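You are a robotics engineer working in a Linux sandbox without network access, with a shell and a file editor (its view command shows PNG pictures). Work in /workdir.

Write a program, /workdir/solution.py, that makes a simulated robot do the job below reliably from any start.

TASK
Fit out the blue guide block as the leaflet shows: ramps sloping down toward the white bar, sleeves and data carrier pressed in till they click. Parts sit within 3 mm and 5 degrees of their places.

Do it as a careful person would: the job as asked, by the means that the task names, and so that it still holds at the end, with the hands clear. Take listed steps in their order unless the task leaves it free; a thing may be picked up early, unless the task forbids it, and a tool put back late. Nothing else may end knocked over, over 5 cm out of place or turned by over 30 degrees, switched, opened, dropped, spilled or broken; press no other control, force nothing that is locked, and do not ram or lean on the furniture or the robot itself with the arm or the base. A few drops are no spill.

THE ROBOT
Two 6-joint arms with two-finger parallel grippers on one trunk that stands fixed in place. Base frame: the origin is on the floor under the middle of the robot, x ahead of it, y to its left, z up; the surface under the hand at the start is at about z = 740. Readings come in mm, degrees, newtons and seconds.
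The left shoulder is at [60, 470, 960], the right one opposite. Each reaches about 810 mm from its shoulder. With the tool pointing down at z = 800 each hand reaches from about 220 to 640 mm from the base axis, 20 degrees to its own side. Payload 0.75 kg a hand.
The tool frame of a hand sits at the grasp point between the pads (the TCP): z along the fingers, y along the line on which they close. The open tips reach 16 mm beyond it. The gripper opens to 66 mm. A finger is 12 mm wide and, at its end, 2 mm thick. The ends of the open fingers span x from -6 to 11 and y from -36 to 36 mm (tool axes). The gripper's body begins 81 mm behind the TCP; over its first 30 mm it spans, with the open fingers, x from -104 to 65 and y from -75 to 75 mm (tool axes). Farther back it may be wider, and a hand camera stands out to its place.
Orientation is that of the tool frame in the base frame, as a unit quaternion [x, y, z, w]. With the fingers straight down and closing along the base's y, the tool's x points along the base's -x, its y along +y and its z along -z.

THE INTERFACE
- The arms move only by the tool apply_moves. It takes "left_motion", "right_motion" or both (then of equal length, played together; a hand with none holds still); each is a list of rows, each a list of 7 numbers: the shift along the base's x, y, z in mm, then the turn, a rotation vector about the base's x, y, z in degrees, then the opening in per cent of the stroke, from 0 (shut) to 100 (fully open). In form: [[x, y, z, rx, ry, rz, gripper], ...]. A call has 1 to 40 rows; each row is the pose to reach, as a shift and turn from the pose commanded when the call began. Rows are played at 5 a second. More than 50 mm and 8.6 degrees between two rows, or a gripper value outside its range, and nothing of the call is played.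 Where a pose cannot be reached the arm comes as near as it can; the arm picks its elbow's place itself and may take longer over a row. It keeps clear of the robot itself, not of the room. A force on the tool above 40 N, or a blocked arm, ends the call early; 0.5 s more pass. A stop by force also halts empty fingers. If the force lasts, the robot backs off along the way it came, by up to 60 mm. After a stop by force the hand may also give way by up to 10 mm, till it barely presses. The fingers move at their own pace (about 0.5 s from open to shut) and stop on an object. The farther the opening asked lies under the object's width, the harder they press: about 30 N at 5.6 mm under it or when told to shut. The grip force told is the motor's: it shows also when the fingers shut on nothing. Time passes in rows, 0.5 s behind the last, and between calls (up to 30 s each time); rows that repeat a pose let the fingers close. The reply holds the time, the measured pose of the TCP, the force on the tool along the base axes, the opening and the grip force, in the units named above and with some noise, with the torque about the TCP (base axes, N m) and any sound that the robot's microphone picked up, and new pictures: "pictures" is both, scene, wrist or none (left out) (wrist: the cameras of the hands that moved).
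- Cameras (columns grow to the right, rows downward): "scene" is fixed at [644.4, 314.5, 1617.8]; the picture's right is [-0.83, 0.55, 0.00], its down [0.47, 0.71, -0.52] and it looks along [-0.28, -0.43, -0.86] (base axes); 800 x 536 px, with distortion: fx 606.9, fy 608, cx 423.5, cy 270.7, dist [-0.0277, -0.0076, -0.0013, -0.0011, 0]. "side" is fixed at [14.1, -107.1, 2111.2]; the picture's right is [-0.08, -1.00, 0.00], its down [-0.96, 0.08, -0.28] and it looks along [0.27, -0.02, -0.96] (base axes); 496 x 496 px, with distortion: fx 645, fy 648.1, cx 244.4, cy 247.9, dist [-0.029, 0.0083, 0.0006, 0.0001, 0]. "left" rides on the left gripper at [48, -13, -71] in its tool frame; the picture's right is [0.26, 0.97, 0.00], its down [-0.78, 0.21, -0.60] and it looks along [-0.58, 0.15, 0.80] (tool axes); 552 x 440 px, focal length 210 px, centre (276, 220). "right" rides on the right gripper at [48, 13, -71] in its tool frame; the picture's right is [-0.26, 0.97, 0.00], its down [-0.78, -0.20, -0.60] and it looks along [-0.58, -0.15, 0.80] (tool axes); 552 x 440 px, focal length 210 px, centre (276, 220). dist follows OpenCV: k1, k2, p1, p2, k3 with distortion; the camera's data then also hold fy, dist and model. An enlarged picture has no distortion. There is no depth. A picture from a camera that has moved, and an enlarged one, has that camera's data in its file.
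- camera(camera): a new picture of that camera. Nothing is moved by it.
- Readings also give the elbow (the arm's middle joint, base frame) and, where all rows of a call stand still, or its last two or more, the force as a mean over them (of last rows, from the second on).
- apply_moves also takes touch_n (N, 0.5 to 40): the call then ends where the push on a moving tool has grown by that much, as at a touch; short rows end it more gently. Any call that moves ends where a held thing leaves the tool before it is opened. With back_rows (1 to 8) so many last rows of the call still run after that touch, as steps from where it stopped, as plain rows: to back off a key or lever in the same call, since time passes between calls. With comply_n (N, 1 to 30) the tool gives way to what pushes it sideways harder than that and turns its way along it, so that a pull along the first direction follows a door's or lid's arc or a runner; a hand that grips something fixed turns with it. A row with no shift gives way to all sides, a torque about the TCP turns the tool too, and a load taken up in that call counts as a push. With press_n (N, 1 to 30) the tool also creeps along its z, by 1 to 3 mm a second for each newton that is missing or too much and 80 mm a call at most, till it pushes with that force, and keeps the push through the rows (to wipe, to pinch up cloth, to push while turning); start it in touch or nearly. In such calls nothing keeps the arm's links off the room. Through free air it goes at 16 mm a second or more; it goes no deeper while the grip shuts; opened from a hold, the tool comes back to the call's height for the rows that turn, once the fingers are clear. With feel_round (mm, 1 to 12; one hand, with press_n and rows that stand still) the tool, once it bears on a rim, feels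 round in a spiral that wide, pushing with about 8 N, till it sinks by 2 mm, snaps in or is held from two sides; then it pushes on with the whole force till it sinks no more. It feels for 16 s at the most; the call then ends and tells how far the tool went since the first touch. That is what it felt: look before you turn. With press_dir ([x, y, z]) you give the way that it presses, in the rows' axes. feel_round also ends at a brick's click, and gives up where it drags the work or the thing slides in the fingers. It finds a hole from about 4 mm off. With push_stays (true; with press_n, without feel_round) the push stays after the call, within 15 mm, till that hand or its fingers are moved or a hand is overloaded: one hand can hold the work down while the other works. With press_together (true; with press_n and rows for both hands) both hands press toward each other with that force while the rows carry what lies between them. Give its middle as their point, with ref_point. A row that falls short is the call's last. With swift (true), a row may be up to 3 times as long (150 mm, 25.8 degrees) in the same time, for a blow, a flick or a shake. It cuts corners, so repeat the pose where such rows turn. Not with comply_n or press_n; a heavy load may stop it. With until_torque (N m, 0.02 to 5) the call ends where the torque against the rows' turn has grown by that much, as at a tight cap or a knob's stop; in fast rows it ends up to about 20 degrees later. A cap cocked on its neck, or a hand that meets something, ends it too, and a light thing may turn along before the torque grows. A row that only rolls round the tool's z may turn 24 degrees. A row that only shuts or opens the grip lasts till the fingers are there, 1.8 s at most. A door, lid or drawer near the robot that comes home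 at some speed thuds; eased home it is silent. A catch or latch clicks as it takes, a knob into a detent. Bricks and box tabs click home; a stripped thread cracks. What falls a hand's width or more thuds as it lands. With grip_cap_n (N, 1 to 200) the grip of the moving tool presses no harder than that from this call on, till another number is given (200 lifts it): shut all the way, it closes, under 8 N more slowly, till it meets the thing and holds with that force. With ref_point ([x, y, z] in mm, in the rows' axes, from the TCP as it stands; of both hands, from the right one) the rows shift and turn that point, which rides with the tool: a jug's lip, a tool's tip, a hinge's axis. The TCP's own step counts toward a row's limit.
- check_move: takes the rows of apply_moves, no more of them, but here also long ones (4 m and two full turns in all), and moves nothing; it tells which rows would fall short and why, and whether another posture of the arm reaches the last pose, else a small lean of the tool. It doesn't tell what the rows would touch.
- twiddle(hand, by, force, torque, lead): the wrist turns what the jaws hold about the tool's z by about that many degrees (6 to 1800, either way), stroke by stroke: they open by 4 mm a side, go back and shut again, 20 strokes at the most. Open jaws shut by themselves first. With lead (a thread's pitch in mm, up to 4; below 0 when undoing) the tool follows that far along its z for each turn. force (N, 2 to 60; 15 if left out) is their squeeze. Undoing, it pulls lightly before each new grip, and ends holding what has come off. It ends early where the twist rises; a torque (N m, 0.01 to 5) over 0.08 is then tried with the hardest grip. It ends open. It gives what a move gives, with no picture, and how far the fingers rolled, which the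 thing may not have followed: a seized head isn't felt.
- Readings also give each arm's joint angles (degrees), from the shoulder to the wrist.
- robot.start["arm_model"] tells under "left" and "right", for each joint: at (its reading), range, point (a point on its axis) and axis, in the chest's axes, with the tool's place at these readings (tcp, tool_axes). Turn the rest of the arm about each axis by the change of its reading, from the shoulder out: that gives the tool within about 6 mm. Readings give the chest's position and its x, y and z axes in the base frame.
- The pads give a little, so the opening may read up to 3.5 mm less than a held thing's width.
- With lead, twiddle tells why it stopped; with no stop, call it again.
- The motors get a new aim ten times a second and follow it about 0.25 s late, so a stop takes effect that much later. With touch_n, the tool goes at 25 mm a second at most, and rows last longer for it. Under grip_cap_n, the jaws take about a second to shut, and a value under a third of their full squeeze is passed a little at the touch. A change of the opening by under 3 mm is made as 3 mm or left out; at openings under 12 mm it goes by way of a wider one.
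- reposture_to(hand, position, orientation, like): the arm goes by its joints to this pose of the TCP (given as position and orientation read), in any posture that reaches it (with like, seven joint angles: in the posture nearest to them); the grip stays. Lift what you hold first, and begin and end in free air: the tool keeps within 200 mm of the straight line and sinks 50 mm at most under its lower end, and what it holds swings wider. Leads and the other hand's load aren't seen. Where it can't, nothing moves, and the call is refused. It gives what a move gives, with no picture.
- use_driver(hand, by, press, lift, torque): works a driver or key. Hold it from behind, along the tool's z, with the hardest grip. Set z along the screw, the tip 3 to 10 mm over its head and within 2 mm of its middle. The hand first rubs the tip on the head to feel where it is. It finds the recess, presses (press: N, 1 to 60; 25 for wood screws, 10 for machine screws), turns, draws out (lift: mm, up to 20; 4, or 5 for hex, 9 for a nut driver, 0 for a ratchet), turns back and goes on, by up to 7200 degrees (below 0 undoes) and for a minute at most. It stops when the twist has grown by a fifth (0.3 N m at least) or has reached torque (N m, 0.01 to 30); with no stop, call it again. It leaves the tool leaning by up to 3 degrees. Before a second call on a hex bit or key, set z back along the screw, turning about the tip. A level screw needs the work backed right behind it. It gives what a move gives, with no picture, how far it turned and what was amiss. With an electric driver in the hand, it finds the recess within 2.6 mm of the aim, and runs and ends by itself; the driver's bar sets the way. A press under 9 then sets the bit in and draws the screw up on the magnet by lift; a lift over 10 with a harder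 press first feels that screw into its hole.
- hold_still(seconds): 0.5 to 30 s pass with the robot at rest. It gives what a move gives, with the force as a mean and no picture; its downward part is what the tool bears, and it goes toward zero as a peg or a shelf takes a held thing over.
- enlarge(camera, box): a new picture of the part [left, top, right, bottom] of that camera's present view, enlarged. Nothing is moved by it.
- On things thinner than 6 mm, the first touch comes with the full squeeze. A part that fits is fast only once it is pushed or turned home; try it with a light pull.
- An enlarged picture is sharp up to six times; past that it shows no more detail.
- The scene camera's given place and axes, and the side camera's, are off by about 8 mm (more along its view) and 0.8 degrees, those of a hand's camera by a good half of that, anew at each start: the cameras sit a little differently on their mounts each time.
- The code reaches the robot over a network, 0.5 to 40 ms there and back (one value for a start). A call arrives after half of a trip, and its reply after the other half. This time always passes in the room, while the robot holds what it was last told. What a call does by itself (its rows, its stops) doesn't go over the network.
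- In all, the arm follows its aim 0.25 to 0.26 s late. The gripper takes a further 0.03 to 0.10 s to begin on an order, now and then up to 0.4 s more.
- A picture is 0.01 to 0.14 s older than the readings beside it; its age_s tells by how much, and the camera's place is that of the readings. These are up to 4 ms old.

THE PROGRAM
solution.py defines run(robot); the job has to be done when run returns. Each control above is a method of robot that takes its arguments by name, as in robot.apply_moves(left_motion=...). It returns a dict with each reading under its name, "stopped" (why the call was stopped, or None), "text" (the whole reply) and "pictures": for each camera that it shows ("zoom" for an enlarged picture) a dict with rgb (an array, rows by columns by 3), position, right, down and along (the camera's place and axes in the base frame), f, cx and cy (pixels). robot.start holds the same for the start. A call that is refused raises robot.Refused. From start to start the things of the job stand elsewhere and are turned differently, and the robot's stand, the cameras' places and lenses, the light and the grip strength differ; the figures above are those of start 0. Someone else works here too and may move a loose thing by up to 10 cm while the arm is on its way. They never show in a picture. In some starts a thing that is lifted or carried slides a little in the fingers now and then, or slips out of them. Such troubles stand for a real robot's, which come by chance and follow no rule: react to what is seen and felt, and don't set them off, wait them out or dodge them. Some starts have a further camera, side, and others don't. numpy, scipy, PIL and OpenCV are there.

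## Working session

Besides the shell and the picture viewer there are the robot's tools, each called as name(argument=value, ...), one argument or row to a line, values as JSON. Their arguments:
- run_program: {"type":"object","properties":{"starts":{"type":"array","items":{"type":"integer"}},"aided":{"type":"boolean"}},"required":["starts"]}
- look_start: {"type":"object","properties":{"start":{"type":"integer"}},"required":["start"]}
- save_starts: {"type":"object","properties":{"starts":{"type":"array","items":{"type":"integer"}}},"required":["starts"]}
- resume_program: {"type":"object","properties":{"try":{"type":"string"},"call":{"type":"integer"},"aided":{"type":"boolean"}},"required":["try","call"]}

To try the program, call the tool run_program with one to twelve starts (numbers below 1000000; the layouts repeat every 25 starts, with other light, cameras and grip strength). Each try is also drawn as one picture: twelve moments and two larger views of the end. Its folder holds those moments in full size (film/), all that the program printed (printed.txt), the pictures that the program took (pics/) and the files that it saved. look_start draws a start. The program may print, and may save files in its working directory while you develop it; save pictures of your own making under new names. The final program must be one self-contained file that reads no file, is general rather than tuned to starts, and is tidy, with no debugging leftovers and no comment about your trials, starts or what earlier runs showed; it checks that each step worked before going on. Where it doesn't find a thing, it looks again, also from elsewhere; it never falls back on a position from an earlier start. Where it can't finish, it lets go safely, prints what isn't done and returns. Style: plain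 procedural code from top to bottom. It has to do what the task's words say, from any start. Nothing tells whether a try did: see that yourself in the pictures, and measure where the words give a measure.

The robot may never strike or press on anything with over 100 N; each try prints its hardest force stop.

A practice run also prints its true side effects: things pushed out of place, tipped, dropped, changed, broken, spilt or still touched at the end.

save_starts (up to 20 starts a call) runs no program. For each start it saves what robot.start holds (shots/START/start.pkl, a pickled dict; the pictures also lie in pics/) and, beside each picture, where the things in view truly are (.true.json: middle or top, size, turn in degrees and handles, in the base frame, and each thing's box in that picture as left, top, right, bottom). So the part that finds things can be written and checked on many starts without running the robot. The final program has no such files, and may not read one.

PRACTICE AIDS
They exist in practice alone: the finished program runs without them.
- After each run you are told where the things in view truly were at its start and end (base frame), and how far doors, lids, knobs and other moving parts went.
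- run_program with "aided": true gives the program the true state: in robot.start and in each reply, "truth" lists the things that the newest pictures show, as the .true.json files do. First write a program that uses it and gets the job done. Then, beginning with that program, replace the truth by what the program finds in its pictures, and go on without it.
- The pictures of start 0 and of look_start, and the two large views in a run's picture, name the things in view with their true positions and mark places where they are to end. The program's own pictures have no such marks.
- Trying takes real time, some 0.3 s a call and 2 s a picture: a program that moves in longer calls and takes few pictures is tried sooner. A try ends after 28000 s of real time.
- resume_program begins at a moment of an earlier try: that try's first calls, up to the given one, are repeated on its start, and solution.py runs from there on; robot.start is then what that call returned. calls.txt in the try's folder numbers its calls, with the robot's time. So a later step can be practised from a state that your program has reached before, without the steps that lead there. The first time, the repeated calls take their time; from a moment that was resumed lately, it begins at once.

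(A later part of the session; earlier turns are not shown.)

```bash
cd /workdir && wc -l src/*.py devlib.py && cat runs/014_start0/trace.txt | cut -c1-220 | tail -150
```

```text
   84 src/a_base.py
   97 src/b_shapes.py
   94 src/c_arm.py
  198 src/d_fit.py
   86 src/e_sight.py
  197 src/f_plan.py
  204 src/g_move.py
  203 src/h_find.py
  280 src/j_job.py
  102 src/k_main.py
   39 devlib.py
 1584 total
     sink -3.7 [0.38 0.79 1.35] [3.3 2.1 5.9]
     push 6 [-0.02 -0.16 -2.28] [-6.1 -5.8  6.7] []
     push 12 [-0.08 -0.19 -2.12] [ 1.2 -0.4 16. ] []
     block 166 (array([ 0.24, -0.05, -0.05]), array([ 0.02,  0.17, -0.03,  0.07,  0.01, -0.01]), np.float64(0.96), 161)
       other 1.0     measure flat [-0.82 -0.01  3.57  0.27 -1.08 -0.03] 0.97 54 [ 1.19 -0.03] True
      @ 413 flat
Setback: the flat does not go home
     block 166 (array([ 0.14,  0.03, -0.  ]), array([ 0.01,  0.16,  0.02,  0.06,  0.01, -0.  ]), np.float64(0.96), 160)
       other 1.0     measure flat [-0.72 -0.07  3.64  0.17 -0.91 -0.02] 0.97 54 [ 1.19 -0.03] True
      @ 417 flat
   press right 0.05 0 [ 41.72  21.44  99.72  -1.56  61.2  122.85]
     line_up 0 [-0.05 -0.71 -0.41] 0.19
     sink -4.4 [0.86 0.1  0.19] [2.7 1.7 5.6]
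     push 6 [-0.22 -0.47 -3.33] [0.8 0.2 8.4] []
     push 12 [-0.22 -0.47 -3.33] [-5.9 -6.7 12.9] []
     block 166 (array([-0.04, -0.12,  0.05]), array([ 0.07,  0.02, -0.13,  0.02, -0.03,  0.01]), np.float64(0.93), 155)
       other 1.0     measure flat [-0.71 -0.12  3.66  0.1  -0.94 -0.  ] 0.97 54 [ 1.19 -0.03] True
      @ 429 flat
   press right 0.05 0 [ 41.73  21.44  99.72  -1.56  61.2  122.86]
     line_up 0 [-0.01  0.28  0.51] 0.09
     sink -3.5 [0.54 0.71 0.76] [2.4 2.7 5.5]
     push 6 [-0.55 -0.33 -2.77] [-0.7 -1.1  8.9] []
     push 12 [-0.6  -0.26 -2.76] [-5.6 -5.8 12.7] []
     block 166 (array([-0.12,  0.05,  0.01]), array([ 0.03,  0.11,  0.19,  0.04, -0.02,  0.  ]), np.float64(0.95), 158)
       other 1.0     measure flat [-0.69 -0.08  3.66  0.19 -0.89 -0.01] 0.97 54 [ 1.19 -0.03] True
      @ 441 flat
   press right 0.05 0 [ 41.73  21.45  99.7   -1.56  61.21 122.86]
     line_up 0 [-1.14  0.22  0.44] 0.2
     line_up 1 [0.56 0.35 0.32] 0.34
     sink -3.7 [ 0.68 -0.1  -0.78] [2.4 1.1 6. ]
     push 6 [-1.2  -0.67 -4.23] [1.  0.6 8.7] []
     push 12 [-1.18 -0.67 -4.23] [-4.1 -4.7 10.7] []
     block 165 (array([-0.07,  0.07,  0.01]), array([ 0.11,  0.16,  0.09,  0.05, -0.05,  0.  ]), np.float64(0.96), 160)
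       other 1.0     measure flat [-0.73 -0.1   3.6   0.22 -0.96 -0.06] 0.97 54 [ 1.19 -0.03] True
      @ 454 flat
Setback: the flat does not go home
     block 165 (array([-0.06,  0.04, -0.01]), array([ 0.13,  0.15,  0.05,  0.05, -0.05, -0.  ]), np.float64(0.95), 158)
       other 1.0     measure flat [-0.7  -0.1   3.6   0.2  -0.9  -0.01] 0.97 54 [ 1.19 -0.03] True
      @ 458 flat
   press right 0.05 0 [ 41.74  21.48  99.66  -1.57  61.21 122.86]
     line_up 0 [-0.73  0.29 -0.83] 0.39
     sink -4.8 [-0.24  0.71  1.06] [0.6 0.8 5.1]
     push 6 [-0.38 -0.04 -2.43] [2.1 0.2 8.8] []
     push 12 [-0.38 -0.04 -2.43] [-5.7 -5.2 13.9] []
     block 166 (array([ 0.23, -0.06, -0.06]), array([ 0.08,  0.03,  0.07,  0.02, -0.01, -0.01]), np.float64(0.95), 158)
       other 1.0     measure flat [-0.8  -0.09  3.54  0.18 -1.07 -0.07] 0.97 54 [ 1.18 -0.03] True
      @ 470 flat
   press right 0.05 0 [ 41.75  21.47  99.69  -1.57  61.2  122.86]
     line_up 0 [-0.46  0.93  0.27] 0.12
     line_up 1 [ 0.07 -0.32 -0.4 ] 0.01
     sink -4.4 [-0.18 -0.6   0.22] [1.7 2.2 4.5]
     push 6 [-1.93 -0.81 -3.  ] [2.1 1.1 8.5] []
     push 12 [-1.76 -0.81 -3.09] [-7.6 -7.3 11.3] []
     block 166 (array([-0.35, -0.09,  0.03]), array([ 0.07, -0.01, -0.23,  0.  , -0.05,  0.01]), np.float64(0.95), 159)
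       other 1.0     measure flat [-0.64 -0.08  3.74  0.09 -0.82 -0.04] 0.98 54 [ 1.19 -0.03] True
      @ 483 flat
   press right 0.05 0 [ 41.75  21.45  99.67  -1.57  61.23 122.87]
     line_up 0 [0.36 0.22 1.14] 0.11
     sink -2.9 [ 0.62 -0.08  0.01] [ 0.5 -0.3  3.1]
     push 6 [-0.71 -0.62 -3.7 ] [2.6 1.5 8.8] []
     push 12 [-0.75 -0.65 -3.73] [-6.5 -6.  12.5] []
     block 166 (array([ 0.2 ,  0.22, -0.01]), array([ 0.06,  0.18, -0.15,  0.05, -0.01, -0.  ]), np.float64(0.95), 159)
       other 1.0     measure flat [-0.67 -0.12  3.69  0.14 -0.85 -0.01] 0.97 54 [ 1.19 -0.03] True
      @ 495 flat
Setback: the flat does not go home
     block 166 (array([ 0.1 ,  0.1 , -0.01]), array([-0.04,  0.12, -0.1 ,  0.04,  0.02, -0.  ]), np.float64(0.96), 160)
       other 1.0     measure flat [-0.69 -0.09  3.7   0.21 -0.89 -0.04] 0.97 54 [ 1.19 -0.03] True
      @ 499 flat
   press right 0.05 0 [ 41.72  21.46  99.67  -1.58  61.23 122.87]
     line_up 0 [ 0.06 -0.52  0.85] 0.27
     sink -3.1 [ 0.7  -0.42  0.07] [1.7 0.9 5.5]
     push 6 [-0.99 -1.2  -3.46] [0.  1.  8.9] []
     push 12 [-0.89 -1.19 -3.5 ] [-5.5 -5.  13. ] []
     block 165 (array([-0.07, -0.25,  0.  ]), array([ 0.13, -0.03, -0.31,  0.01, -0.06,  0.  ]), np.float64(0.94), 156)
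       other 1.0     measure flat [-0.67 -0.08  3.68  0.09 -0.86  0.  ] 0.97 54 [ 1.19 -0.03] True
      @ 511 flat
   press right 0.05 0 [ 41.74  21.44  99.7   -1.58  61.22 122.87]
     line_up 0 [ 0.03 -0.76  0.83] 0.3
     sink -3.2 [ 0.54 -0.34  0.38] [3.4 2.1 4.8]
     push 6 [-0.81 -0.03 -3.2 ] [-0.2  0.7  6.5] []
     push 12 [-0.83  0.02 -3.26] [-3.1 -2.1 12.4] []
     block 166 (array([-0.46, -0.07,  0.04]), array([ 0.12,  0.01,  0.12,  0.01, -0.08,  0.01]), np.float64(0.96), 160)
       other 1.0     measure flat [-0.56 -0.1   3.66  0.17 -0.71 -0.05] 0.97 54 [ 1.2  -0.03] True
      @ 523 flat
   press right 0.05 0 [ 41.77  21.46  99.67  -1.58  61.23 122.87]
     line_up 0 [ 0.27  0.07 -0.78] 0.4
     sink -4.8 [0.6  0.08 0.07] [2.7 1.9 5. ]
     push 6 [-0.83 -0.58 -3.63] [1.9 0.6 8.8] []
     push 12 [-0.87 -0.52 -3.56] [-7.2 -5.4 14.3] []
     block 166 (array([ 0.4 ,  0.03, -0.04]), array([ 0.15,  0.05, -0.17,  0.02, -0.02, -0.01]), np.float64(0.95), 159)
       other 1.06     measure flat [-0.67 -0.04  3.7   0.15 -0.86 -0.05] 0.96 53 [ 1.19 -0.03] True
      @ 535 flat
Setback: the flat does not go home
     block 166 (array([ 0.23,  0.03, -0.01]), array([ 0.05,  0.05, -0.12,  0.02, -0.  , -0.  ]), np.float64(0.95), 158)
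       other 1.0     measure flat [-0.85 -0.02  3.61  0.2  -1.14 -0.02] 0.97 54 [ 1.18 -0.03] True
      @ 539 flat
   press right 0.05 0 [ 41.76  21.47  99.67  -1.58  61.22 122.88]
     line_up 0 [-0.25  0.24 -0.02] 0.17
     sink -4.0 [0.94 0.29 0.66] [2.3 0.9 4. ]
     push 6 [-0.36 -0.09 -2.8 ] [0.5 0.8 7.4] []
     push 12 [-0.36 -0.12 -2.8 ] [-5.9 -6.3 13.5] []
     block 165 (array([-0.22,  0.04,  0.02]), array([ 0.09, -0.04, -0.16, -0.02, -0.05,  0.  ]), np.float64(0.94), 156)
       other 1.0     measure flat [-0.73 -0.11  3.63  0.1  -0.94 -0.06] 0.97 54 [ 1.19 -0.03] True
      @ 551 flat
   press right 0.05 0 [ 41.75  21.46  99.67  -1.59  61.22 122.88]
     line_up 0 [ 0.5  -0.22 -0.22] 0.1
     sink -4.2 [ 0.2  -0.82 -0.22] [2.6 1.6 4.2]
     push 6 [-0.77 -0.51 -3.73] [2.5 1.3 8.6] []
     push 12 [-0.64 -0.56 -3.73] [-0.3 -1.3 14.1] []
     block 165 (array([ 0.02, -0.13, -0.  ]), array([ 0.1 ,  0.05, -0.05,  0.03, -0.03, -0.  ]), np.float64(0.95), 158)
       other 1.0     measure flat [-0.67 -0.07  3.62  0.14 -0.86 -0.03] 0.97 54 [ 1.19 -0.03] True
      @ 563 flat
   press right 0.05 0 [ 41.75  21.44  99.72  -1.59  61.2  122.88]
     line_up 0 [-0.05  0.15  0.98] 0.12
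     sink -3.0 [-0.31 -0.13 -0.08] [1.9 0.6 5.8]
     push 6 [-0.68 -0.31 -3.9 ] [2.5 0.7 8.9] []
     push 12 [-0.79 -0.32 -3.91] [-5.6 -5.6 12.4] []
     block 167 (array([-0.02,  0.02,  0.06]), array([ 0.1 ,  0.18,  0.15,  0.06, -0.04,  0.01]), np.float64(0.96), 161)
       other 1.0     measure flat [-0.71 -0.08  3.67  0.23 -0.92 -0.03] 0.97 54 [ 1.19 -0.03] True
      @ 575 flat
Setback: the flat does not go home
     block 167 (array([-0.13,  0.08, -0.  ]), array([ 0.1 ,  0.18,  0.17,  0.06, -0.05, -0.  ]), np.float64(0.96), 162)
       other 1.0     measure flat [-0.69 -0.09  3.65  0.24 -0.88 -0.03] 0.97 54 [ 1.2  -0.03] True
      @ 579 flat
   press right 0.05 0 [ 41.76  21.46  99.67  -1.59  61.22 122.88]
     line_up 0 [ 0.67 -0.3   0.15] 0.34
     sink -3.9 [ 0.37 -0.63 -0.69] [ 1.  -0.1  3.7]
     push 6 [-1.43 -0.9  -4.12] [1.4 1.3 6.9] []
     push 12 [-1.24 -0.93 -4.36] [-7.2 -7.6 11.8] []
     block 166 (array([-0.14,  0.06, -0.02]), array([ 0.01,  0.1 , -0.19,  0.03, -0.01, -0.  ]), np.float64(0.9), 151)
       other 1.0     measure flat [-0.61 -0.1   3.72  0.1  -0.81 -0.01] 0.97 54 [ 1.2  -0.03] True
      @ 591 flat
   press right 0.05 0 [ 41.75  21.47  99.64  -1.6   61.25 122.89]
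     line_up 0 [ 0.5  -0.59  0.04] 0.03
     sink -4.0 [ 0.02 -0.67 -0.96] [1.3 0.7 4.7]
     push 6 [-0.93 -0.77 -4.85] [0.5 0.4 9. ] []
     push 12 [-0.86 -0.79 -4.84] [-2.1 -1.  13.4] []
     block 166 (array([ 0.17,  0.08, -0.04]), array([ 0.11,  0.09, -0.26,  0.03, -0.03, -0.01]), np.float64(0.95), 158)
       other 1.0     measure flat [-0.69 -0.06  3.68  0.07 -0.89 -0.05] 0.97 54 [ 1.19 -0.03] True
      @ 603 flat
   press right 0.05 0 [ 41.74  21.48  99.63  -1.6   61.24 122.89]
     line_up 0 [-0.56 -0.14  0.31] 0.24
     sink -3.7 [ 0.02  0.17 -0.77] [3.2 0.7 4.7]
     push 6 [-0.74 -0.28 -4.48] [2.  2.3 9.3] []
     push 12 [-0.77 -0.35 -4.56] [-1.3 -1.5 14.1] []
     block 165 (array([-0.17, -0.05,  0.08]), array([ 0.13, -0.08, -0.18, -0.03, -0.06,  0.01]), np.float64(0.96), 159)
       other 1.0     measure flat [-0.67 -0.06  3.62  0.22 -0.87 -0.08] 0.97 54 [ 1.18 -0.03] True
      @ 615 flat
Setback: the flat does not go home
Not done: flat at (78, -32), flat at (78, 32), sleeve at (-160, -68), sleeve at (-160, 68), sleeve at (160, -68), sleeve at (160, 68)
```

```bash
cd /workdir && cat src/a_base.py src/b_shapes.py src/c_arm.py
```

```text
import itertools

import cv2
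import numpy as np
from scipy.spatial import ConvexHull
from scipy.spatial.transform import Rotation

# ---------------------------------------------------------------- poses (mm, degrees)

UP = np.array([0.0, 0.0, 1.0])


def turn(axis, angle):
    c, s = np.cos(np.radians(angle)), np.sin(np.radians(angle))
    return np.array({"x": [[1, 0, 0], [0, c, -s], [0, s, c]],
                     "y": [[c, 0, s], [0, 1, 0], [-s, 0, c]],
                     "z": [[c, -s, 0], [s, c, 0], [0, 0, 1]]}[axis])


def pose(rotation=np.eye(3), place=(0, 0, 0)):
    T = np.eye(4)
    T[:3, :3], T[:3, 3] = rotation, place
    return T


def shift(x, y, z):
    return pose(place=(x, y, z))


def raised(T, height):
    return shift(0, 0, height) @ T


def inverse(T):
    return pose(T[:3, :3].T, -T[:3, :3].T @ T[:3, 3])


def carry(T, points):
    return np.asarray(points, float) @ T[:3, :3].T + T[:3, 3]


def unit(v):
    return v / (np.linalg.norm(v, axis=-1, keepdims=True) + 1e-12)


def rotation_vector(R):
    return Rotation.from_matrix(R).as_rotvec(degrees=True)


def nudge(step):
    """The pose of a six-vector: a shift, then a rotation vector."""
    return pose(Rotation.from_rotvec(step[3:], degrees=True).as_matrix(), step[:3])


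def gap(A, B):
    """The six-vector that leads from pose A to pose B, in A's axes."""
    D = inverse(A) @ B
    return np.r_[D[:3, 3], rotation_vector(D[:3, :3])]


def slopes(function, values, which=range(6)):
    """How a function's results change with some of its values."""
    here = function(values)
    return np.array([function(values + .01 * (np.arange(len(values)) == i)) - here for i in which]).T / .01


def spread_about(T, frame, sigmas):
    """The covariance of a pose, in its own axes, when it rides on a frame that is unsure by these six amounts."""
    rates = slopes(lambda step: gap(T, frame @ nudge(step) @ inverse(frame) @ T), np.zeros(6))
    return rates @ np.diag(np.square(sigmas)) @ rates.T


def level_spread(T, sideways, upward, tilt, spin):
    return spread_about(T, shift(*T[:3, 3]), [sideways, sideways, upward, tilt, tilt, spin])


def heading(v):
    return np.degrees(np.arctan2(v[1], v[0]))


def angle_between(a, b):
    return np.degrees(np.arccos(np.clip(unit(a) @ unit(b), -1, 1)))


# ---------------------------------------------------------------- shapes
# A shape has convex "hulls" (planes, for hiding and for clearance) and edge samples (for fitting).
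# A sample is: point, tangent, outward direction, the normals of its two faces, sharp or not, and
# the colour by which its inside exceeds its outside (zero: any change).

TABLE_Z, BLOCK_Z = 740.0, 825.0
ANY, BRIGHTER, DARKER = (0, 0, 0), (.6, .6, .6), (0, -.7, -.7)
BLUER, WHITER, YELLOWER = (-.7, 0, .7), (1, 0, 0), (.5, .3, -.8)


def box(x0, x1, y0, y1, z0, z1):
    return np.array([[x, y, z] for x in (x0, x1) for y in (y0, y1) for z in (z0, z1)], float)


def ring(radius, z, count=48):
    a = np.arange(count) * 2 * np.pi / count
    return np.c_[radius * np.cos(a), radius * np.sin(a), np.full(count, z)]


def lathe(*profile):
    return np.vstack([ring(radius, z) for radius, z in profile])


def prism(half_width, *profile):
    return np.array([[x, y, z] for x, z in profile for y in (-half_width, half_width)], float)


def hull_planes(corners):
    return np.unique(ConvexHull(corners).equations.round(6), axis=0)


def line_samples(a, b, out, faces, sharp, colour, step):
    length = np.linalg.norm(b - a)
    count = max(1, int(length / step))
    return [np.r_[a + (b - a) * (i + .5) / count, (b - a) / length, out, *faces, sharp, colour]
            for i in range(count)]


def hull_samples(corners, colour, step):
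    """Outlines and creases of a convex piece. The two creases of a narrow chamfer count as outline only."""
    hull, samples = ConvexHull(corners), []
    for i, neighbours in enumerate(hull.neighbors):
        for k, j in enumerate(neighbours):
            n, m = hull.equations[i, :3], hull.equations[j, :3]
            if i < j and n @ m < .9999:
                a, b = corners[np.delete(hull.simplices[i], k)]
                samples += line_samples(a, b, unit(n + m), (n, m), n @ m < .5, colour, step)
    return samples


def mark_samples(outline, colour, step):
    """A figure on a top face, its outline given anticlockwise."""
    return [s for a, b in zip(outline, np.roll(outline, -1, 0))
            for s in line_samples(a, b, np.cross(unit(b - a), UP), (UP, UP), True, colour, step)]


def rim_samples(outline, chamfer, colour, step):
    """The chamfered mouth of a hole: its lower edge, or the upper one where that hides it."""
    samples = []
    for a, b in zip(outline, np.roll(outline, -1, 0)):
        out = np.cross(unit(b - a), UP)
        slope = unit(UP - out)
        samples += line_samples(a - chamfer * UP, b - chamfer * UP, out, (slope, slope), True, colour, step)
        samples += line_samples(a + chamfer * out, b + chamfer * out, out, (UP, slope), False, colour, step)
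    return samples


def shape(pieces, colour=ANY, marks=(), step=2.0):
    samples = [s for piece in pieces for s in hull_samples(piece, colour, step)] + list(marks)
    return {"corners": np.vstack(pieces), "hulls": [hull_planes(piece) for piece in pieces],
            "edges": np.array(samples)}


def rectangle(x, y, half_x, half_y):
    return np.array([[-1, -1, 0], [1, -1, 0], [1, 1, 0], [-1, 1, 0]]) * [half_x, half_y, 0] + [x, y, 0]


# The block's frame: origin in the middle of its top, the white bar toward -x.
CORNER_HOLES = [(x, y) for x in (-160, 160) for y in (-68, 68)]
POCKETS = [(x, y) for x in (-78, 78) for y in (-32, 32)]
BLOCK = shape([box(-190, 190, -83, 83, -20, 0)], BLUER, step=4, marks=(
    mark_samples(rectangle(-176, 0, 7.1, 50.2), WHITER, 3)
    + mark_samples(np.array([[-125.2, -66.3, 0], [-104.4, -73.5, 0], [-104.4, -59, 0]]), WHITER, 3)
    + rim_samples(ring(15.0, 0, 36), .8, DARKER, 3)
    + [s for x, y in POCKETS for s in rim_samples(rectangle(x, y, 24, 9), .8, DARKER, 2.5)]
    + [s for x, y in CORNER_HOLES for s in rim_samples(ring(8.0, 0, 24) + [x, y, 0], .8, DARKER, 3)]))

LEAFLET = shape([prism(210, (-97, 0), (-95, 0), (44, 265), (42, 265))], BRIGHTER, step=10)

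# A part's frame: origin in the middle of its foot, z up; a ramp slopes down toward -x.
SHAPES = {
    "carrier": shape([lathe((16.8, 22), (18, 20.8), (18, 12)), lathe((14.5, 12), (14.5, 1), (13.5, 0))], YELLOWER),
    "ramp": shape([prism(8.5, (-23.5, 0), (23.5, 0), (23.5, 36), (21.5, 38), (1.5, 38), (-23.5, 25))], DARKER),
    "flat": shape([prism(8.5, (-23.5, 0), (23.5, 0), (23.5, 36), (21.5, 38), (-21.5, 38), (-23.5, 36))]),
    "sleeve": shape([lathe((11.2, 27), (11.9, 26.3), (11.9, 18.2)), lathe((7.5, 18.2), (7.5, 1), (6.5, 0))],
                    marks=mark_samples(ring(4.3, 27, 24), DARKER, 2)),
}
# ---------------------------------------------------------------- the arms and what is learnt about them

SIDE = {"left": 1.0, "right": -1.0}
UPPER_ARM, FOREARM, HAND_LENGTH = np.array([59.55, 0.0, 300.0]), 300.0, 199.7
LOWEST, HIGHEST = np.array([-120, -60, 17, -100, 14, -168]), np.array([120, 70, 160, 100, 120, 168])
ARM = {hand: {} for hand in SIDE}

# The unknowns: the block's x, y and turn; for each arm the errors of its joint readings, of its
# foot and of its camera's mount; the errors of the fixed cameras.
SLOTS = {"block": np.arange(3), "left": np.arange(3, 18), "right": np.arange(18, 33),
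         "scene": np.arange(33, 39), "side": np.arange(39, 45)}
FIRST_DOUBT = np.array([15, 15, 4] + 2 * [1, 1, 1, 3, 3, 3, 4, 3, 3, 4, 4, 5, .4, .4, .4] + 2 * [7, 7, 12, .8, .8, .8])
KNOWN = {"values": np.zeros(45), "doubt": np.diag(FIRST_DOUBT ** 2)}


def shoulder(hand):
    return np.array([60.0, 470.0 * SIDE[hand], 960.0])


def chain(hand, q):
    """The tool's pose at these joint angles, and the elbow's and the wrist's places."""
    upper = turn("z", q[0]) @ turn("y", q[1])
    fore = upper @ turn("y", q[2]) @ turn("z", q[3])
    tool = fore @ turn("y", q[4]) @ turn("z", q[5])
    elbow = shoulder(hand) + upper @ UPPER_ARM
    wrist = elbow + FOREARM * fore[:, 2]
    return pose(tool, wrist + HAND_LENGTH * tool[:, 2]), elbow, wrist


def tool_pose(hand, q, values=None):
    """Where the tool truly is when the joints read q."""
    errors = (KNOWN["values"] if values is None else values)[SLOTS[hand]]
    return shift(*errors[6:9]) @ chain(hand, q + errors[:6])[0]


def unchain(hand, T):
    """The joint angles for a pose of the tool, or for a stack of them; NaN where it is out of reach."""
    x, y, z = np.moveaxis(T[..., :3, 3] - HAND_LENGTH * T[..., :3, 2] - shoulder(hand), -1, 0)
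    upper, kink = np.linalg.norm(UPPER_ARM), np.arctan2(UPPER_ARM[0], UPPER_ARM[2])
    cosine = (x * x + y * y + z * z - upper ** 2 - FOREARM ** 2) / (2 * upper * FOREARM)
    bend = np.arccos(np.where(abs(cosine) < 1, cosine, np.nan))
    waist = np.arctan2(y, x)
    lift = np.arctan2(np.hypot(x, y), z) - np.arctan2(FOREARM * np.sin(bend), upper + FOREARM * cosine)
    c, s, pitch_c, pitch_s = np.cos(waist), np.sin(waist), np.cos(lift + bend), np.sin(lift + bend)
    fore = np.array([[c * pitch_c, s * pitch_c, -pitch_s], [-s, c, 0 * c], [c * pitch_s, s * pitch_s, pitch_c]])
    W = np.einsum("ij...,...jk->ik...", fore, T[..., :3, :3])
    q = [waist, lift - kink, bend + kink,
         np.arctan2(W[1, 2], W[0, 2]), np.arccos(np.clip(W[2, 2], -1, 1)), np.arctan2(W[2, 1], -W[2, 0])]
    return np.degrees(np.stack(q, -1))


def joints_for(hand, T):
    """The joint readings that truly put the tool at T."""
    errors = KNOWN["values"][SLOTS[hand]]
    return unchain(hand, shift(*-errors[6:9]) @ T) - errors[:6]


def joint_margin(q):
    return np.nan_to_num(np.minimum(q - LOWEST, HIGHEST - q).min(-1), nan=-99.0)


def read_joints(hand, reply):
    """The joint angles of a reply, made finer by its readings of the tool's and the elbow's places."""
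    flip = -SIDE[hand]
    q = np.array(reply[hand + "_joint angles"])[[0, 1, 3, 4, 5, 6]] * [flip, 1, 1, flip, 1, flip]
    tool = pose(Rotation.from_quat(reply[hand + "_orientation"]).as_matrix(), reply[hand + "_position"])

    def misses(change):
        T, elbow, _ = chain(hand, q + change)
        return np.r_[gap(tool, T), elbow - reply[hand + "_elbow"], 1.7 * change]

    return q - np.linalg.lstsq(slopes(misses, np.zeros(6)), misses(np.zeros(6)), rcond=None)[0]


def mount(hand, values):
    """The hand camera's pose in the tool's frame."""
    s = SIDE[hand]
    right, along = unit(np.array([.257 * s, .9664, 0])), unit(np.array([-.5777, .1536 * s, .8016]))
    down = unit(np.cross(along, right))
    return pose(np.c_[np.cross(down, along), down, along], (48, -13 * s, -71)) @ nudge(values[SLOTS[hand]][9:])


def block_pose(values=None):
    x, y, angle = (KNOWN["values"] if values is None else values)[SLOTS["block"]]
    return pose(turn("z", angle), (x, y, BLOCK_Z))


def forget(name, values=0.0):
    """Go back to the first doubt about some of the unknowns."""
    slots = SLOTS[name]
    KNOWN["values"][slots] = values
    KNOWN["doubt"][slots], KNOWN["doubt"][:, slots] = 0, 0
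    KNOWN["doubt"][slots, slots] = np.square(FIRST_DOUBT[slots])
```

```bash
cd /workdir && cat src/j_job.py src/k_main.py devlib.py
```

```text
# ---------------------------------------------------------------- handling the parts

JOINT_STIFFNESS = np.array([10.0, 3.5, 14.0, 3.0, 3.0, 3.0])  # N m per degree
MOST_PUSHED = 40.0


def measure(view, part, guess, spreads):
    """A part's pose in a view, or None: near the guess, unless a wider spread or a reversed ramp fits clearly better."""
    kind, covers = part["kind"], covers_in(view, part)
    best = fit_widely(view, SHAPES[kind], guess, spreads[0], covers)
    for T, spread in [(guess, spreads[1])] + [(guess @ pose(turn("z", 180)), spreads[0])] * (kind == "ramp"):
        other = fit_widely(view, SHAPES[kind], T, spread, covers)
        print("       other", round(worth(other) / (worth(best) + 1e-9), 2), end="") #DEV
        if worth(other) > 1.2 * worth(best):
            best = other
    good = convincing(view, kind, best, .17) #DEV
    print("     measure", kind, gap(guess, best["pose"]), round(best["share"], 2), round(best["count"]), np.array(best["shade"]), good) #DEV
    snap(kind, view, [best]) #DEV
    return best["pose"] if convincing(view, kind, best, .17) else None


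def check_block(robot, hand):
    """The block's pose as a hand sees it from where it is. If the block has gone, it is sought anew."""
    view = look(robot, hand)
    KNOWN["doubt"][:3, :3] += np.diag([1, 1, .1])
    shown = len(visible_edges(view, BLOCK, block_pose(), part_covers(view))[0])
    before = block_pose() #DEV
    found = see_block(view, part_covers(view), 30) if shown > 60 else {"pose": block_pose()}
    print("     block", shown, found and "share" in found and (gap(before, block_pose())[[0, 1, 5]], gap(block_pose(), found["pose"]), round(found["share"], 2), round(found["count"]))) #DEV
    if found is None and not overlook(robot, hand, *OVERLOOKS[0]):
        seek_block(robot)
    for part in SCENE["parts"]:
        if part["seat"]:
            part["pose"] = seat_pose(part["kind"], part["seat"])
    if found is None:
        raise Setback("the block was not where it had been")
    return found["pose"]


def take(robot, part):
    """Look at a part from close by, grip it as its route says, and lift it."""
    kind, route = part["kind"], part["route"]
    hand, tool, width = route["hand"], route["tool"], route["width"]
    opening = width + SPARE_OPENING + abs(route["twist"]) / 2
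    sunk = carry(part["pose"], SHAPES[kind]["corners"])[:, 2].max() - carry(tool, TIP)[2] + 3
    lookout = tool @ shift(0, 0, (sunk + 22) / tool[2, 2])
    if clearances(lookout[None], opening, obstacles_but(part)).min() < 8:
        lookout = raised(tool, sunk + 22)
    make_way(robot, hand)
    travel(robot, hand, lookout)
    set_grip(robot, hand, FULL_OPENING)
    check_block(robot, hand)
    come_down(robot, hand, aim_for(hand, lookout))
    view = look_closer(robot, hand, middle_of(kind, part["pose"]), 2)
    seen = measure(view, part, part["pose"], [level_spread(part["pose"], 3, 1.5, .5, 3),
                                              level_spread(part["pose"], 6, 5, 5, 6)])
    if seen is None:
        lose(part)
        raise Setback(f"the {kind} is not where it was")
    moved, part["pose"] = gap(part["pose"], seen), seen
    if np.linalg.norm(moved[:3]) > 12 or np.linalg.norm(moved[3:]) > 10:
        raise Setback(f"the {kind} lies otherwise than it seemed")
    tool = seen @ inverse(seen @ inverse(nudge(moved))) @ tool
    set_grip(robot, hand, opening)
    line_up(robot, hand, raised(tool, sunk + 4), PINCH, 1.2)
    if sink(robot, hand, tool, PINCH) > 2 and sink(robot, hand, tool, PINCH) > 3:
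        SCENE["shunned"].append((hand, tool))
        raise Setback(f"the fingers do not get down to the {kind}")
    set_grip(robot, hand, 0)
    print("     width", ARM[hand]["opening"]) #DEV
    if not width - 4.5 < ARM[hand]["opening"] < width + 1.5 + abs(route["twist"]) / 4:
        SCENE["shunned"].append((hand, tool))
        raise Setback(f"the fingers have missed the {kind}")
    part["held"] = nudge(gap(tool_now(hand), tool) * [1, 0, 1, 0, 1, 0]) @ inverse(route["grip"])
    ARM[hand]["holds"] = part
    lift(robot, hand)


def measure_in_hand(robot, hand, part):
    """See how a part sits between the fingers; it slides along the pads and swivels between them most easily."""
    kind, guess, pinch = part["kind"], tool_now(hand) @ part["held"], tool_now(hand) @ shift(*PINCH)
    view = look_closer(robot, hand, middle_of(kind, guess), 2)
    seen = measure(view, part, guess, [spread_about(guess, pinch, [1.2, .8, 1.2, .8, 2.5, .8]),
                                       spread_about(guess, pinch, [4, 1, 4, 4, 10, 5])])
    if seen is not None:
        part.update(pose=seen, held=inverse(tool_now(hand)) @ seen)
    return seen is not None


def let_go(robot, hand):
    ARM[hand]["holds"] = None
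    set_grip(robot, hand, ARM[hand]["opening"] + SPARE_OPENING + 1)
    lift(robot, hand)


def lay_back(robot, hand, part):
    """Let a held part go just over the place from which it was taken."""
    SCENE["shunned"].append((hand, part["route"]["tool"]))
    approach(robot, hand, raised(part["route"]["tool"], 6))
    lose(part)
    SCENE["fallen"] = True
    let_go(robot, hand)


def put(robot, hand, part):
    """Carry a held part to the best stop of its route and let it go there.

    A seat that does not take it is tried a little to each side; after that the part is set down for a new grip.
    """
    kind, trials = part["kind"], [(0, 0), (0, 0), (0, .9), (0, -.9), (.9, 0), (-.9, 0)]
    for _ in range(12):
        stop, local = choose_stop(hand, part)
        if stop is None:
            break
        depth = -carry(local, SHAPES[kind]["corners"])[:, 2].min()
        print("   put", stop, local[:3, 3]) #DEV
        hover = raised(block_pose() @ local @ inverse(part["held"]), depth + 20)
        approach(robot, hand, hover)
        if not measure_in_hand(robot, hand, part):
            break
        target = check_block(robot, hand) @ shift(*trials[0], 0) @ local
        tool, foot = target @ inverse(part["held"]), part["held"][:3, 3]
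        change = gap(hover, raised(tool, depth + 20))
        if np.linalg.norm(change[:3]) > 10 or np.linalg.norm(change[3:]) > 5:
            continue
        line_up(robot, hand, raised(tool, depth + 4), foot, 2 if stop else .5)
        if sink(robot, hand, raised(tool, max(0, depth - 7)), foot) < 3.5 or stop:
            sink(robot, hand, tool, foot)
            part["pose"] = target
            let_go(robot, hand)
            return
        print("   BLOCKED") #DEV
        trials.pop(0)
        if not trials:
            SCENE["shunned"].append((hand, tool))
            part["route"]["onward"][0], trials = np.inf, [(0, 0)]
    lay_back(robot, hand, part)
    raise Setback(f"the {kind} cannot be put in as it is held")


def lies_in(part, place):
    """Whether a part stands in the hole at this place, the right way round, if perhaps not all the way down."""
    off = inverse(seat_pose(part["kind"], place)) @ part["pose"]
    return (np.linalg.norm(off[:2, 3]) < 3 and off[2, 3] < SEAT_DEPTH[part["kind"]] - 3 and off[2, 2] > .99
            and (part["kind"] in ROUND or (abs(off[0, 0]) if part["kind"] == "flat" else off[0, 0]) > .99))


def check_seat(robot, part, place):
    """Look at a part in the hole at this place. Gives how high it stands over its seat."""
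    kind, hand = part["kind"], SCENE["hand"]
    top = carry(seat_pose(kind, place), height_of(kind) * UP)
    if np.linalg.norm(tool_now(hand)[:3, 3] - top) > 110:
        hand = min(SIDE, key=lambda hand: np.linalg.norm(top - shoulder(hand)))
        make_way(robot, hand)
        travel(robot, hand, nearest_reached(hand, pointing_at(hand, top, 20, 0, 70)))
    set_grip(robot, hand, FULL_OPENING)
    seat = check_block(robot, hand) @ shift(*place, -SEAT_DEPTH[kind])
    seen = measure(look_closer(robot, hand, top, 3), part, seat,
                   [level_spread(seat, .5, 1.5, 1, 1), level_spread(seat, 1, 6, 4, 2)])
    if seen is None:
        lose(part)
        SCENE["fallen"] = True
        raise Setback(f"the {kind} is not seen in its place")
    part["pose"] = block_pose() @ shift(*place, -SEAT_DEPTH[kind]) @ inverse(seat) @ seen
    if not lies_in(part, place):
        raise Setback(f"the {kind} does not stand right in its place")
    return gap(seat, seen)[2]


def push(robot, hand, point, forces):
    """Push straight down with a point of the tool, harder and harder till it clicks, and ease off again.

    Each soft joint is aimed as far ahead as it will bend under its share of the force.
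    """
    q, place = unchain(hand, ARM[hand]["aim"]), carry(tool_now(hand), point)
    levers = slopes(lambda joints: carry(chain(hand, joints)[0], point), ARM[hand]["joints"])[2]
    bending = -np.degrees(levers) / 1000 / JOINT_STIFFNESS
    for before, force in zip([0] + forces, forces):
        play(robot, hand, [chain(hand, q + bending * f)[0] for f in np.linspace(before, force, 5)[1:]])
        drift = carry(tool_now(hand), point) - place
        print("     push", force, drift, ARM[hand]["force"], SOUNDS) #DEV
        if "snap" in " ".join(SOUNDS) or np.linalg.norm(drift[:2]) > 5 or ARM[hand]["force"][2] > 35:
            break
    play(robot, hand, [chain(hand, q + bending * f)[0] for f in np.linspace(force, -6, 7)[1:]])


def fingertip_poses(place, opening, obstacles):
    """For either hand and many leans, tool poses that put the lowest edge of the fingertips at a place."""
    choices = []
    for hand in SIDE:
        outward = heading(place - shoulder(hand))
        for tilt, roll in ([(0, roll) for roll in range(-150, 180, 30)]
                           + [(tilt, roll) for tilt in range(5, 55, 5) for roll in (0, 180)]):
            R = facing(outward, tilt, roll)
            point = TIP + [-5.1 * np.sign(R[2, 0].round(3)), 0, 0]
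            tool = pose(R, place - R @ point)
            cost = strain(hand, raised(tool, 1.5)[None], opening, obstacles)[0]
            if np.isfinite(cost):
                choices.append((cost + abs(joints_for(hand, tool) - ARM[hand]["joints"]).sum() / 300, hand, tool, point))
    return choices


def press(robot, part):
    """Set the fingertips on a part's top and push it down."""
    kind = part["kind"]
    top = carry(part["pose"], (6 * (kind == "ramp"), 0, height_of(kind)))
    opening = 14 if kind in ROUND else 6
    choices = fingertip_poses(top, opening, obstacles_but(part))
    if not choices:
        raise Setback(f"no hand gets at the top of the {kind}")
    cost, hand, tool, point = min(choices, key=lambda choice: choice[0])
    print("   press", hand, round(cost, 2), round(angle_between(tool[:3, 2], -UP)), joints_for(hand, tool)) #DEV
    make_way(robot, hand)
    travel(robot, hand, raised(tool, 15))
    set_grip(robot, hand, opening)
    come_down(robot, hand, aim_for(hand, raised(tool, 15)))
    line_up(robot, hand, raised(tool, 4), point, 1)
    sink(robot, hand, tool, point)
    push(robot, hand, point, [14, 20, 25, 30, 35] if kind in ROUND else [6, 12])
    lift(robot, hand)


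def finish(robot, part, place):
    """See that a part in its hole sits home: a sleeve or the carrier has to click."""
    height = check_seat(robot, part, place)
    for _ in range(3):
        if height < 1.8 and (part["kind"] not in ROUND or "snap" in " ".join(SOUNDS)):
            part["seat"] = place
            return
        press(robot, part)
        height = check_seat(robot, part, place)
    raise Setback(f"the {part['kind']} does not go home")


def make_room(robot, part):
    """Where the block leaves no room for a hand at a part, slide it a little toward the robot, or back again."""
    block = block_pose()
    inward = -np.sign(block[0, 1]) * block[:3, 1]
    loose = [other for other in SCENE["parts"] if not over_block(middle_of(other["kind"], other["pose"]))]
    troubles = {}
    for distance in np.r_[0, np.linspace(0, MOST_PUSHED, 5) - SCENE["pushed"]]:
        KNOWN["values"][:2] = (block[:3, 3] + distance * inward)[:2]
        if distance == 0 or not any(over_block(carry(other["pose"], PART_BULK[other["kind"]]), 12).any() for other in loose):
            troubles[distance] = abs(distance) / 40 + sum(
                min(pick_strains(other)[0].min(), 40) * (1 if other is part else .1) for other in loose)
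    KNOWN["values"][:2] = block[:2, 3]
    distance = min(troubles, key=troubles.get)
    print("   room", {round(k): round(v, 1) for k, v in troubles.items()}) #DEV
    if troubles[distance] > troubles[0] - 1.5:
        return False
    way = np.sign(distance) * inward
    for offset in range(90, 135, 3):
        choices = fingertip_poses(block[:3, 3] - offset * way - 13 * UP, 4, obstacles_but())
        if choices and min(choice[0] for choice in choices) < 6:
            break
    if not choices:
        return False
    _, hand, tool, point = min(choices, key=lambda choice: choice[0])
    free = next(d for d in range(60) if clearances((shift(*d * way) @ tool)[None], 4, obstacles_but()).min() < -2)
    print("   slide", hand, distance, offset, free, round(angle_between(tool[:3, 2], -UP)), joints_for(hand, tool)) #DEV
    make_way(robot, hand)
    travel(robot, hand, tool)
    set_grip(robot, hand, 4)
    come_down(robot, hand, aim_for(hand, raised(tool, 25)))
    line_up(robot, hand, raised(tool, 18), point, 2)
    if sink(robot, hand, tool, point) < 5:
        start = ARM[hand]["aim"]
        end = shift(*(free + abs(distance)) * way) @ start
        play(robot, hand, straight(start, end, 5))
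        print("   slid", miss_of(hand, tool, point), ARM[hand]["force"]) #DEV
        play(robot, hand, straight(end, shift(*-10 * way) @ end, 5))
        KNOWN["values"][:2] += distance * inward[:2]
    forget("block", KNOWN["values"][:3].copy())
    if not overlook(robot, hand, *OVERLOOKS[0]):
        seek_block(robot)
    SCENE["pushed"] += (block_pose() - block)[:3, 3] @ inward
    print("   pushed", SCENE["pushed"], gap(block, block_pose())) #DEV
    check_block(robot, hand)
    return True


# ---------------------------------------------------------------- the job


def recover(robot):
    """After a setback: notice a part that has slipped out, and bring the hands up into free air."""
    for hand, arm in ARM.items():
        part = arm["holds"]
        if part:
            note(robot.hold_still(seconds=1))
        if part and arm["opening"] < part["route"]["width"] - 6:
            arm["holds"], SCENE["fallen"] = None, True
            lose(part)
        if arm["holds"] is None and hand == SCENE["hand"]:
            let_go(robot, hand)
        lift(robot, hand)
        if arm["adrift"]:
            anchor_aim(robot, hand)


def look_again(robot, kind, place):
    """Look for the missing parts: round the working hand, in the hole being filled, then all over the table."""
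    set_grip(robot, SCENE["hand"], FULL_OPENING)
    scan(robot, look(robot, SCENE["hand"]))
    if kind in missing_kinds() and SCENE["fallen"]:
        SCENE["parts"].append({"kind": kind, "pose": seat_pose(kind, place), "seat": None})
        try:
            check_seat(robot, SCENE["parts"][-1], place)
        except Setback:
            scan(robot, look(robot, SCENE["hand"]))
    if missing_kinds():
        seek_parts(robot)


def advance(robot, kind, place):
    """Do the next thing toward having a part of this kind at this place."""
    for hand, arm in ARM.items():
        if arm["holds"]:
            return put(robot, hand, arm["holds"])
    if kind in missing_kinds():
        look_again(robot, kind, place)
    loose = [part for part in SCENE["parts"] if part["kind"] == kind and not part["seat"]]
    if not loose:
        raise Setback(f"no {kind} is seen")
    for part in loose:
        if lies_in(part, place):
            return finish(robot, part, place)
    for part in loose:
        part["route"] = plan_route(part, raised(seat_pose(kind, place), SEAT_DEPTH[kind] - RELEASE_DEPTH[kind]))
    part = min(loose, key=lambda part: part["route"]["cost"] - 20 * over_block(part["pose"][:3, 3]))
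    route = part["route"] #DEV
    print("   take", route["hand"], round(route["cost"], 1), round(route["pick"], 1), part["pose"][:3, 3], "tilt", round(angle_between(route["tool"][:3, 2], -UP)), "cam", route["tool"][2, 0].round(2), route["width"], route["twist"], joints_for(route["hand"], route["tool"])) #DEV
    if part["route"]["pick"] > 8 and make_room(robot, part):
        return
    if not np.isfinite(part["route"]["cost"]):
        lose(part)
        raise Setback(f"no hand gets at the {kind}")
    take(robot, part)


def is_done(place):
    return any(part["seat"] == place for part in SCENE["parts"])


def work_through(robot):
    """Take the steps in their order, each till it is seen to have worked. Tells whether all of them did."""
    for kind, place in STEPS:
        setbacks, shaken = 0, False
        if not is_done(place): #DEV
            print("STEP", kind, place, len(LOG)) #DEV
        for _ in range(40):
            if is_done(place) or setbacks > 9:
                break
            try:
                if shaken:
                    recover(robot)
                shaken = False
                advance(robot, kind, place)
            except Setback as setback:
                print(f"Setback: {setback}")
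                setbacks, shaken = setbacks + 1, True
        if not is_done(place):
            return False
        SOUNDS.clear()
    return True


def run(robot):
    take_over(robot)
    try:
        get_bearings(robot)
        work_through(robot)
        recover(robot)
        for hand in SIDE:
            if ARM[hand]["holds"]:
                lay_back(robot, hand, ARM[hand]["holds"])
            park(robot, hand)
    except Setback as setback:
        print(f"Given up: {setback}")
    undone = [f"{kind} at {place}" for kind, place in STEPS if not is_done(place)]
    print("Not done: " + ", ".join(undone) if undone else "The guide block is fitted out.")


import pickle, traceback, time, sys, io
np.set_printoptions(precision=2,suppress=True,linewidth=200)
LOG=[]
class Spy:
    def __init__(s,robot): s.r=robot; s.start=robot.start; s.Refused=robot.Refused; s.truth=robot.start.get('truth'); s.rec('start',{},robot.start)
    def rec(s,name,kw,r):
        d={k:v for k,v in r.items() if k!='pictures'}
        d['pictures']={c:{k:(v if k!='rgb' else cv2.imencode('.png',v)[1]) for k,v in p.items()} for c,p in r.get('pictures',{}).items()}
        d['known']={k:v.copy() for k,v in KNOWN.items()} if d['pictures'] else None
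        if d['pictures']: d['scene']=pickle.dumps(dict(SCENE,parts=[{k:v for k,v in p.items() if k not in('route','fit')} for p in SCENE['parts']]))
        if 'truth' in r and r['truth']: s.truth=r['truth']
        LOG.append((name,kw,d))
    def __getattr__(s,name):
        def call(**kw):
            r=getattr(s.r,name)(**kw); s.rec(name,kw,r)
            if 'text' in r:
                extra=[l for l in r['text'].split('\n') if not l.startswith(('left_','right_','clock','chest','head','left joints','right joints'))] if name not in('enlarge','camera') else []
                if r.get('stopped') or extra: print('   #',len(LOG)-1,name,r.get('stopped'),extra)
            return r
        return call
def show(view,fits,k=1,gamma=.7):
    im=cv2.resize((255*(view['rgb']/255.)**gamma).astype(np.uint8),None,fx=k,fy=k,interpolation=cv2.INTER_CUBIC)
    for f in fits:
        if not f or 'dbg' not in f: continue
        for u,c in zip((f['dbg'][0]+.5)*k-.5,f['dbg'][4]): cv2.circle(im,(int(u[0]*8),int(u[1]*8)),7,(int(255*(1-c)),int(255*c),0),-1,cv2.LINE_AA,3)
    return im
def snap(name,view,fits):
    print('      @',len(LOG)-1,name); cv2.imwrite(f'dbg_{len(LOG)-1:03d}_{name}.jpg',show(view,fits)[...,::-1])
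_run=run
def run(robot):
    real,sys.stdout=sys.stdout,io.StringIO()
    try: globals().get('main',_run)(Spy(robot))
    except Exception as e: traceback.print_exc(file=sys.stdout)
    text,sys.stdout=sys.stdout.getvalue(),real
    open('trace.txt','w').write(text); L=text.split('\n')
    for l in [l for l in L if l.startswith(('Setback','Given','Not done','The guide','Traceback','   pushed'))or 'Error' in l][-12:]: print(l[:150])
    pickle.dump(LOG,open('log.pkl','wb')); print('blocked',text.count('BLOCKED'),'calls',len(LOG),'pics',sum(bool(l[2]['pictures']) for l in LOG),'cpu',round(time.process_time()))
```

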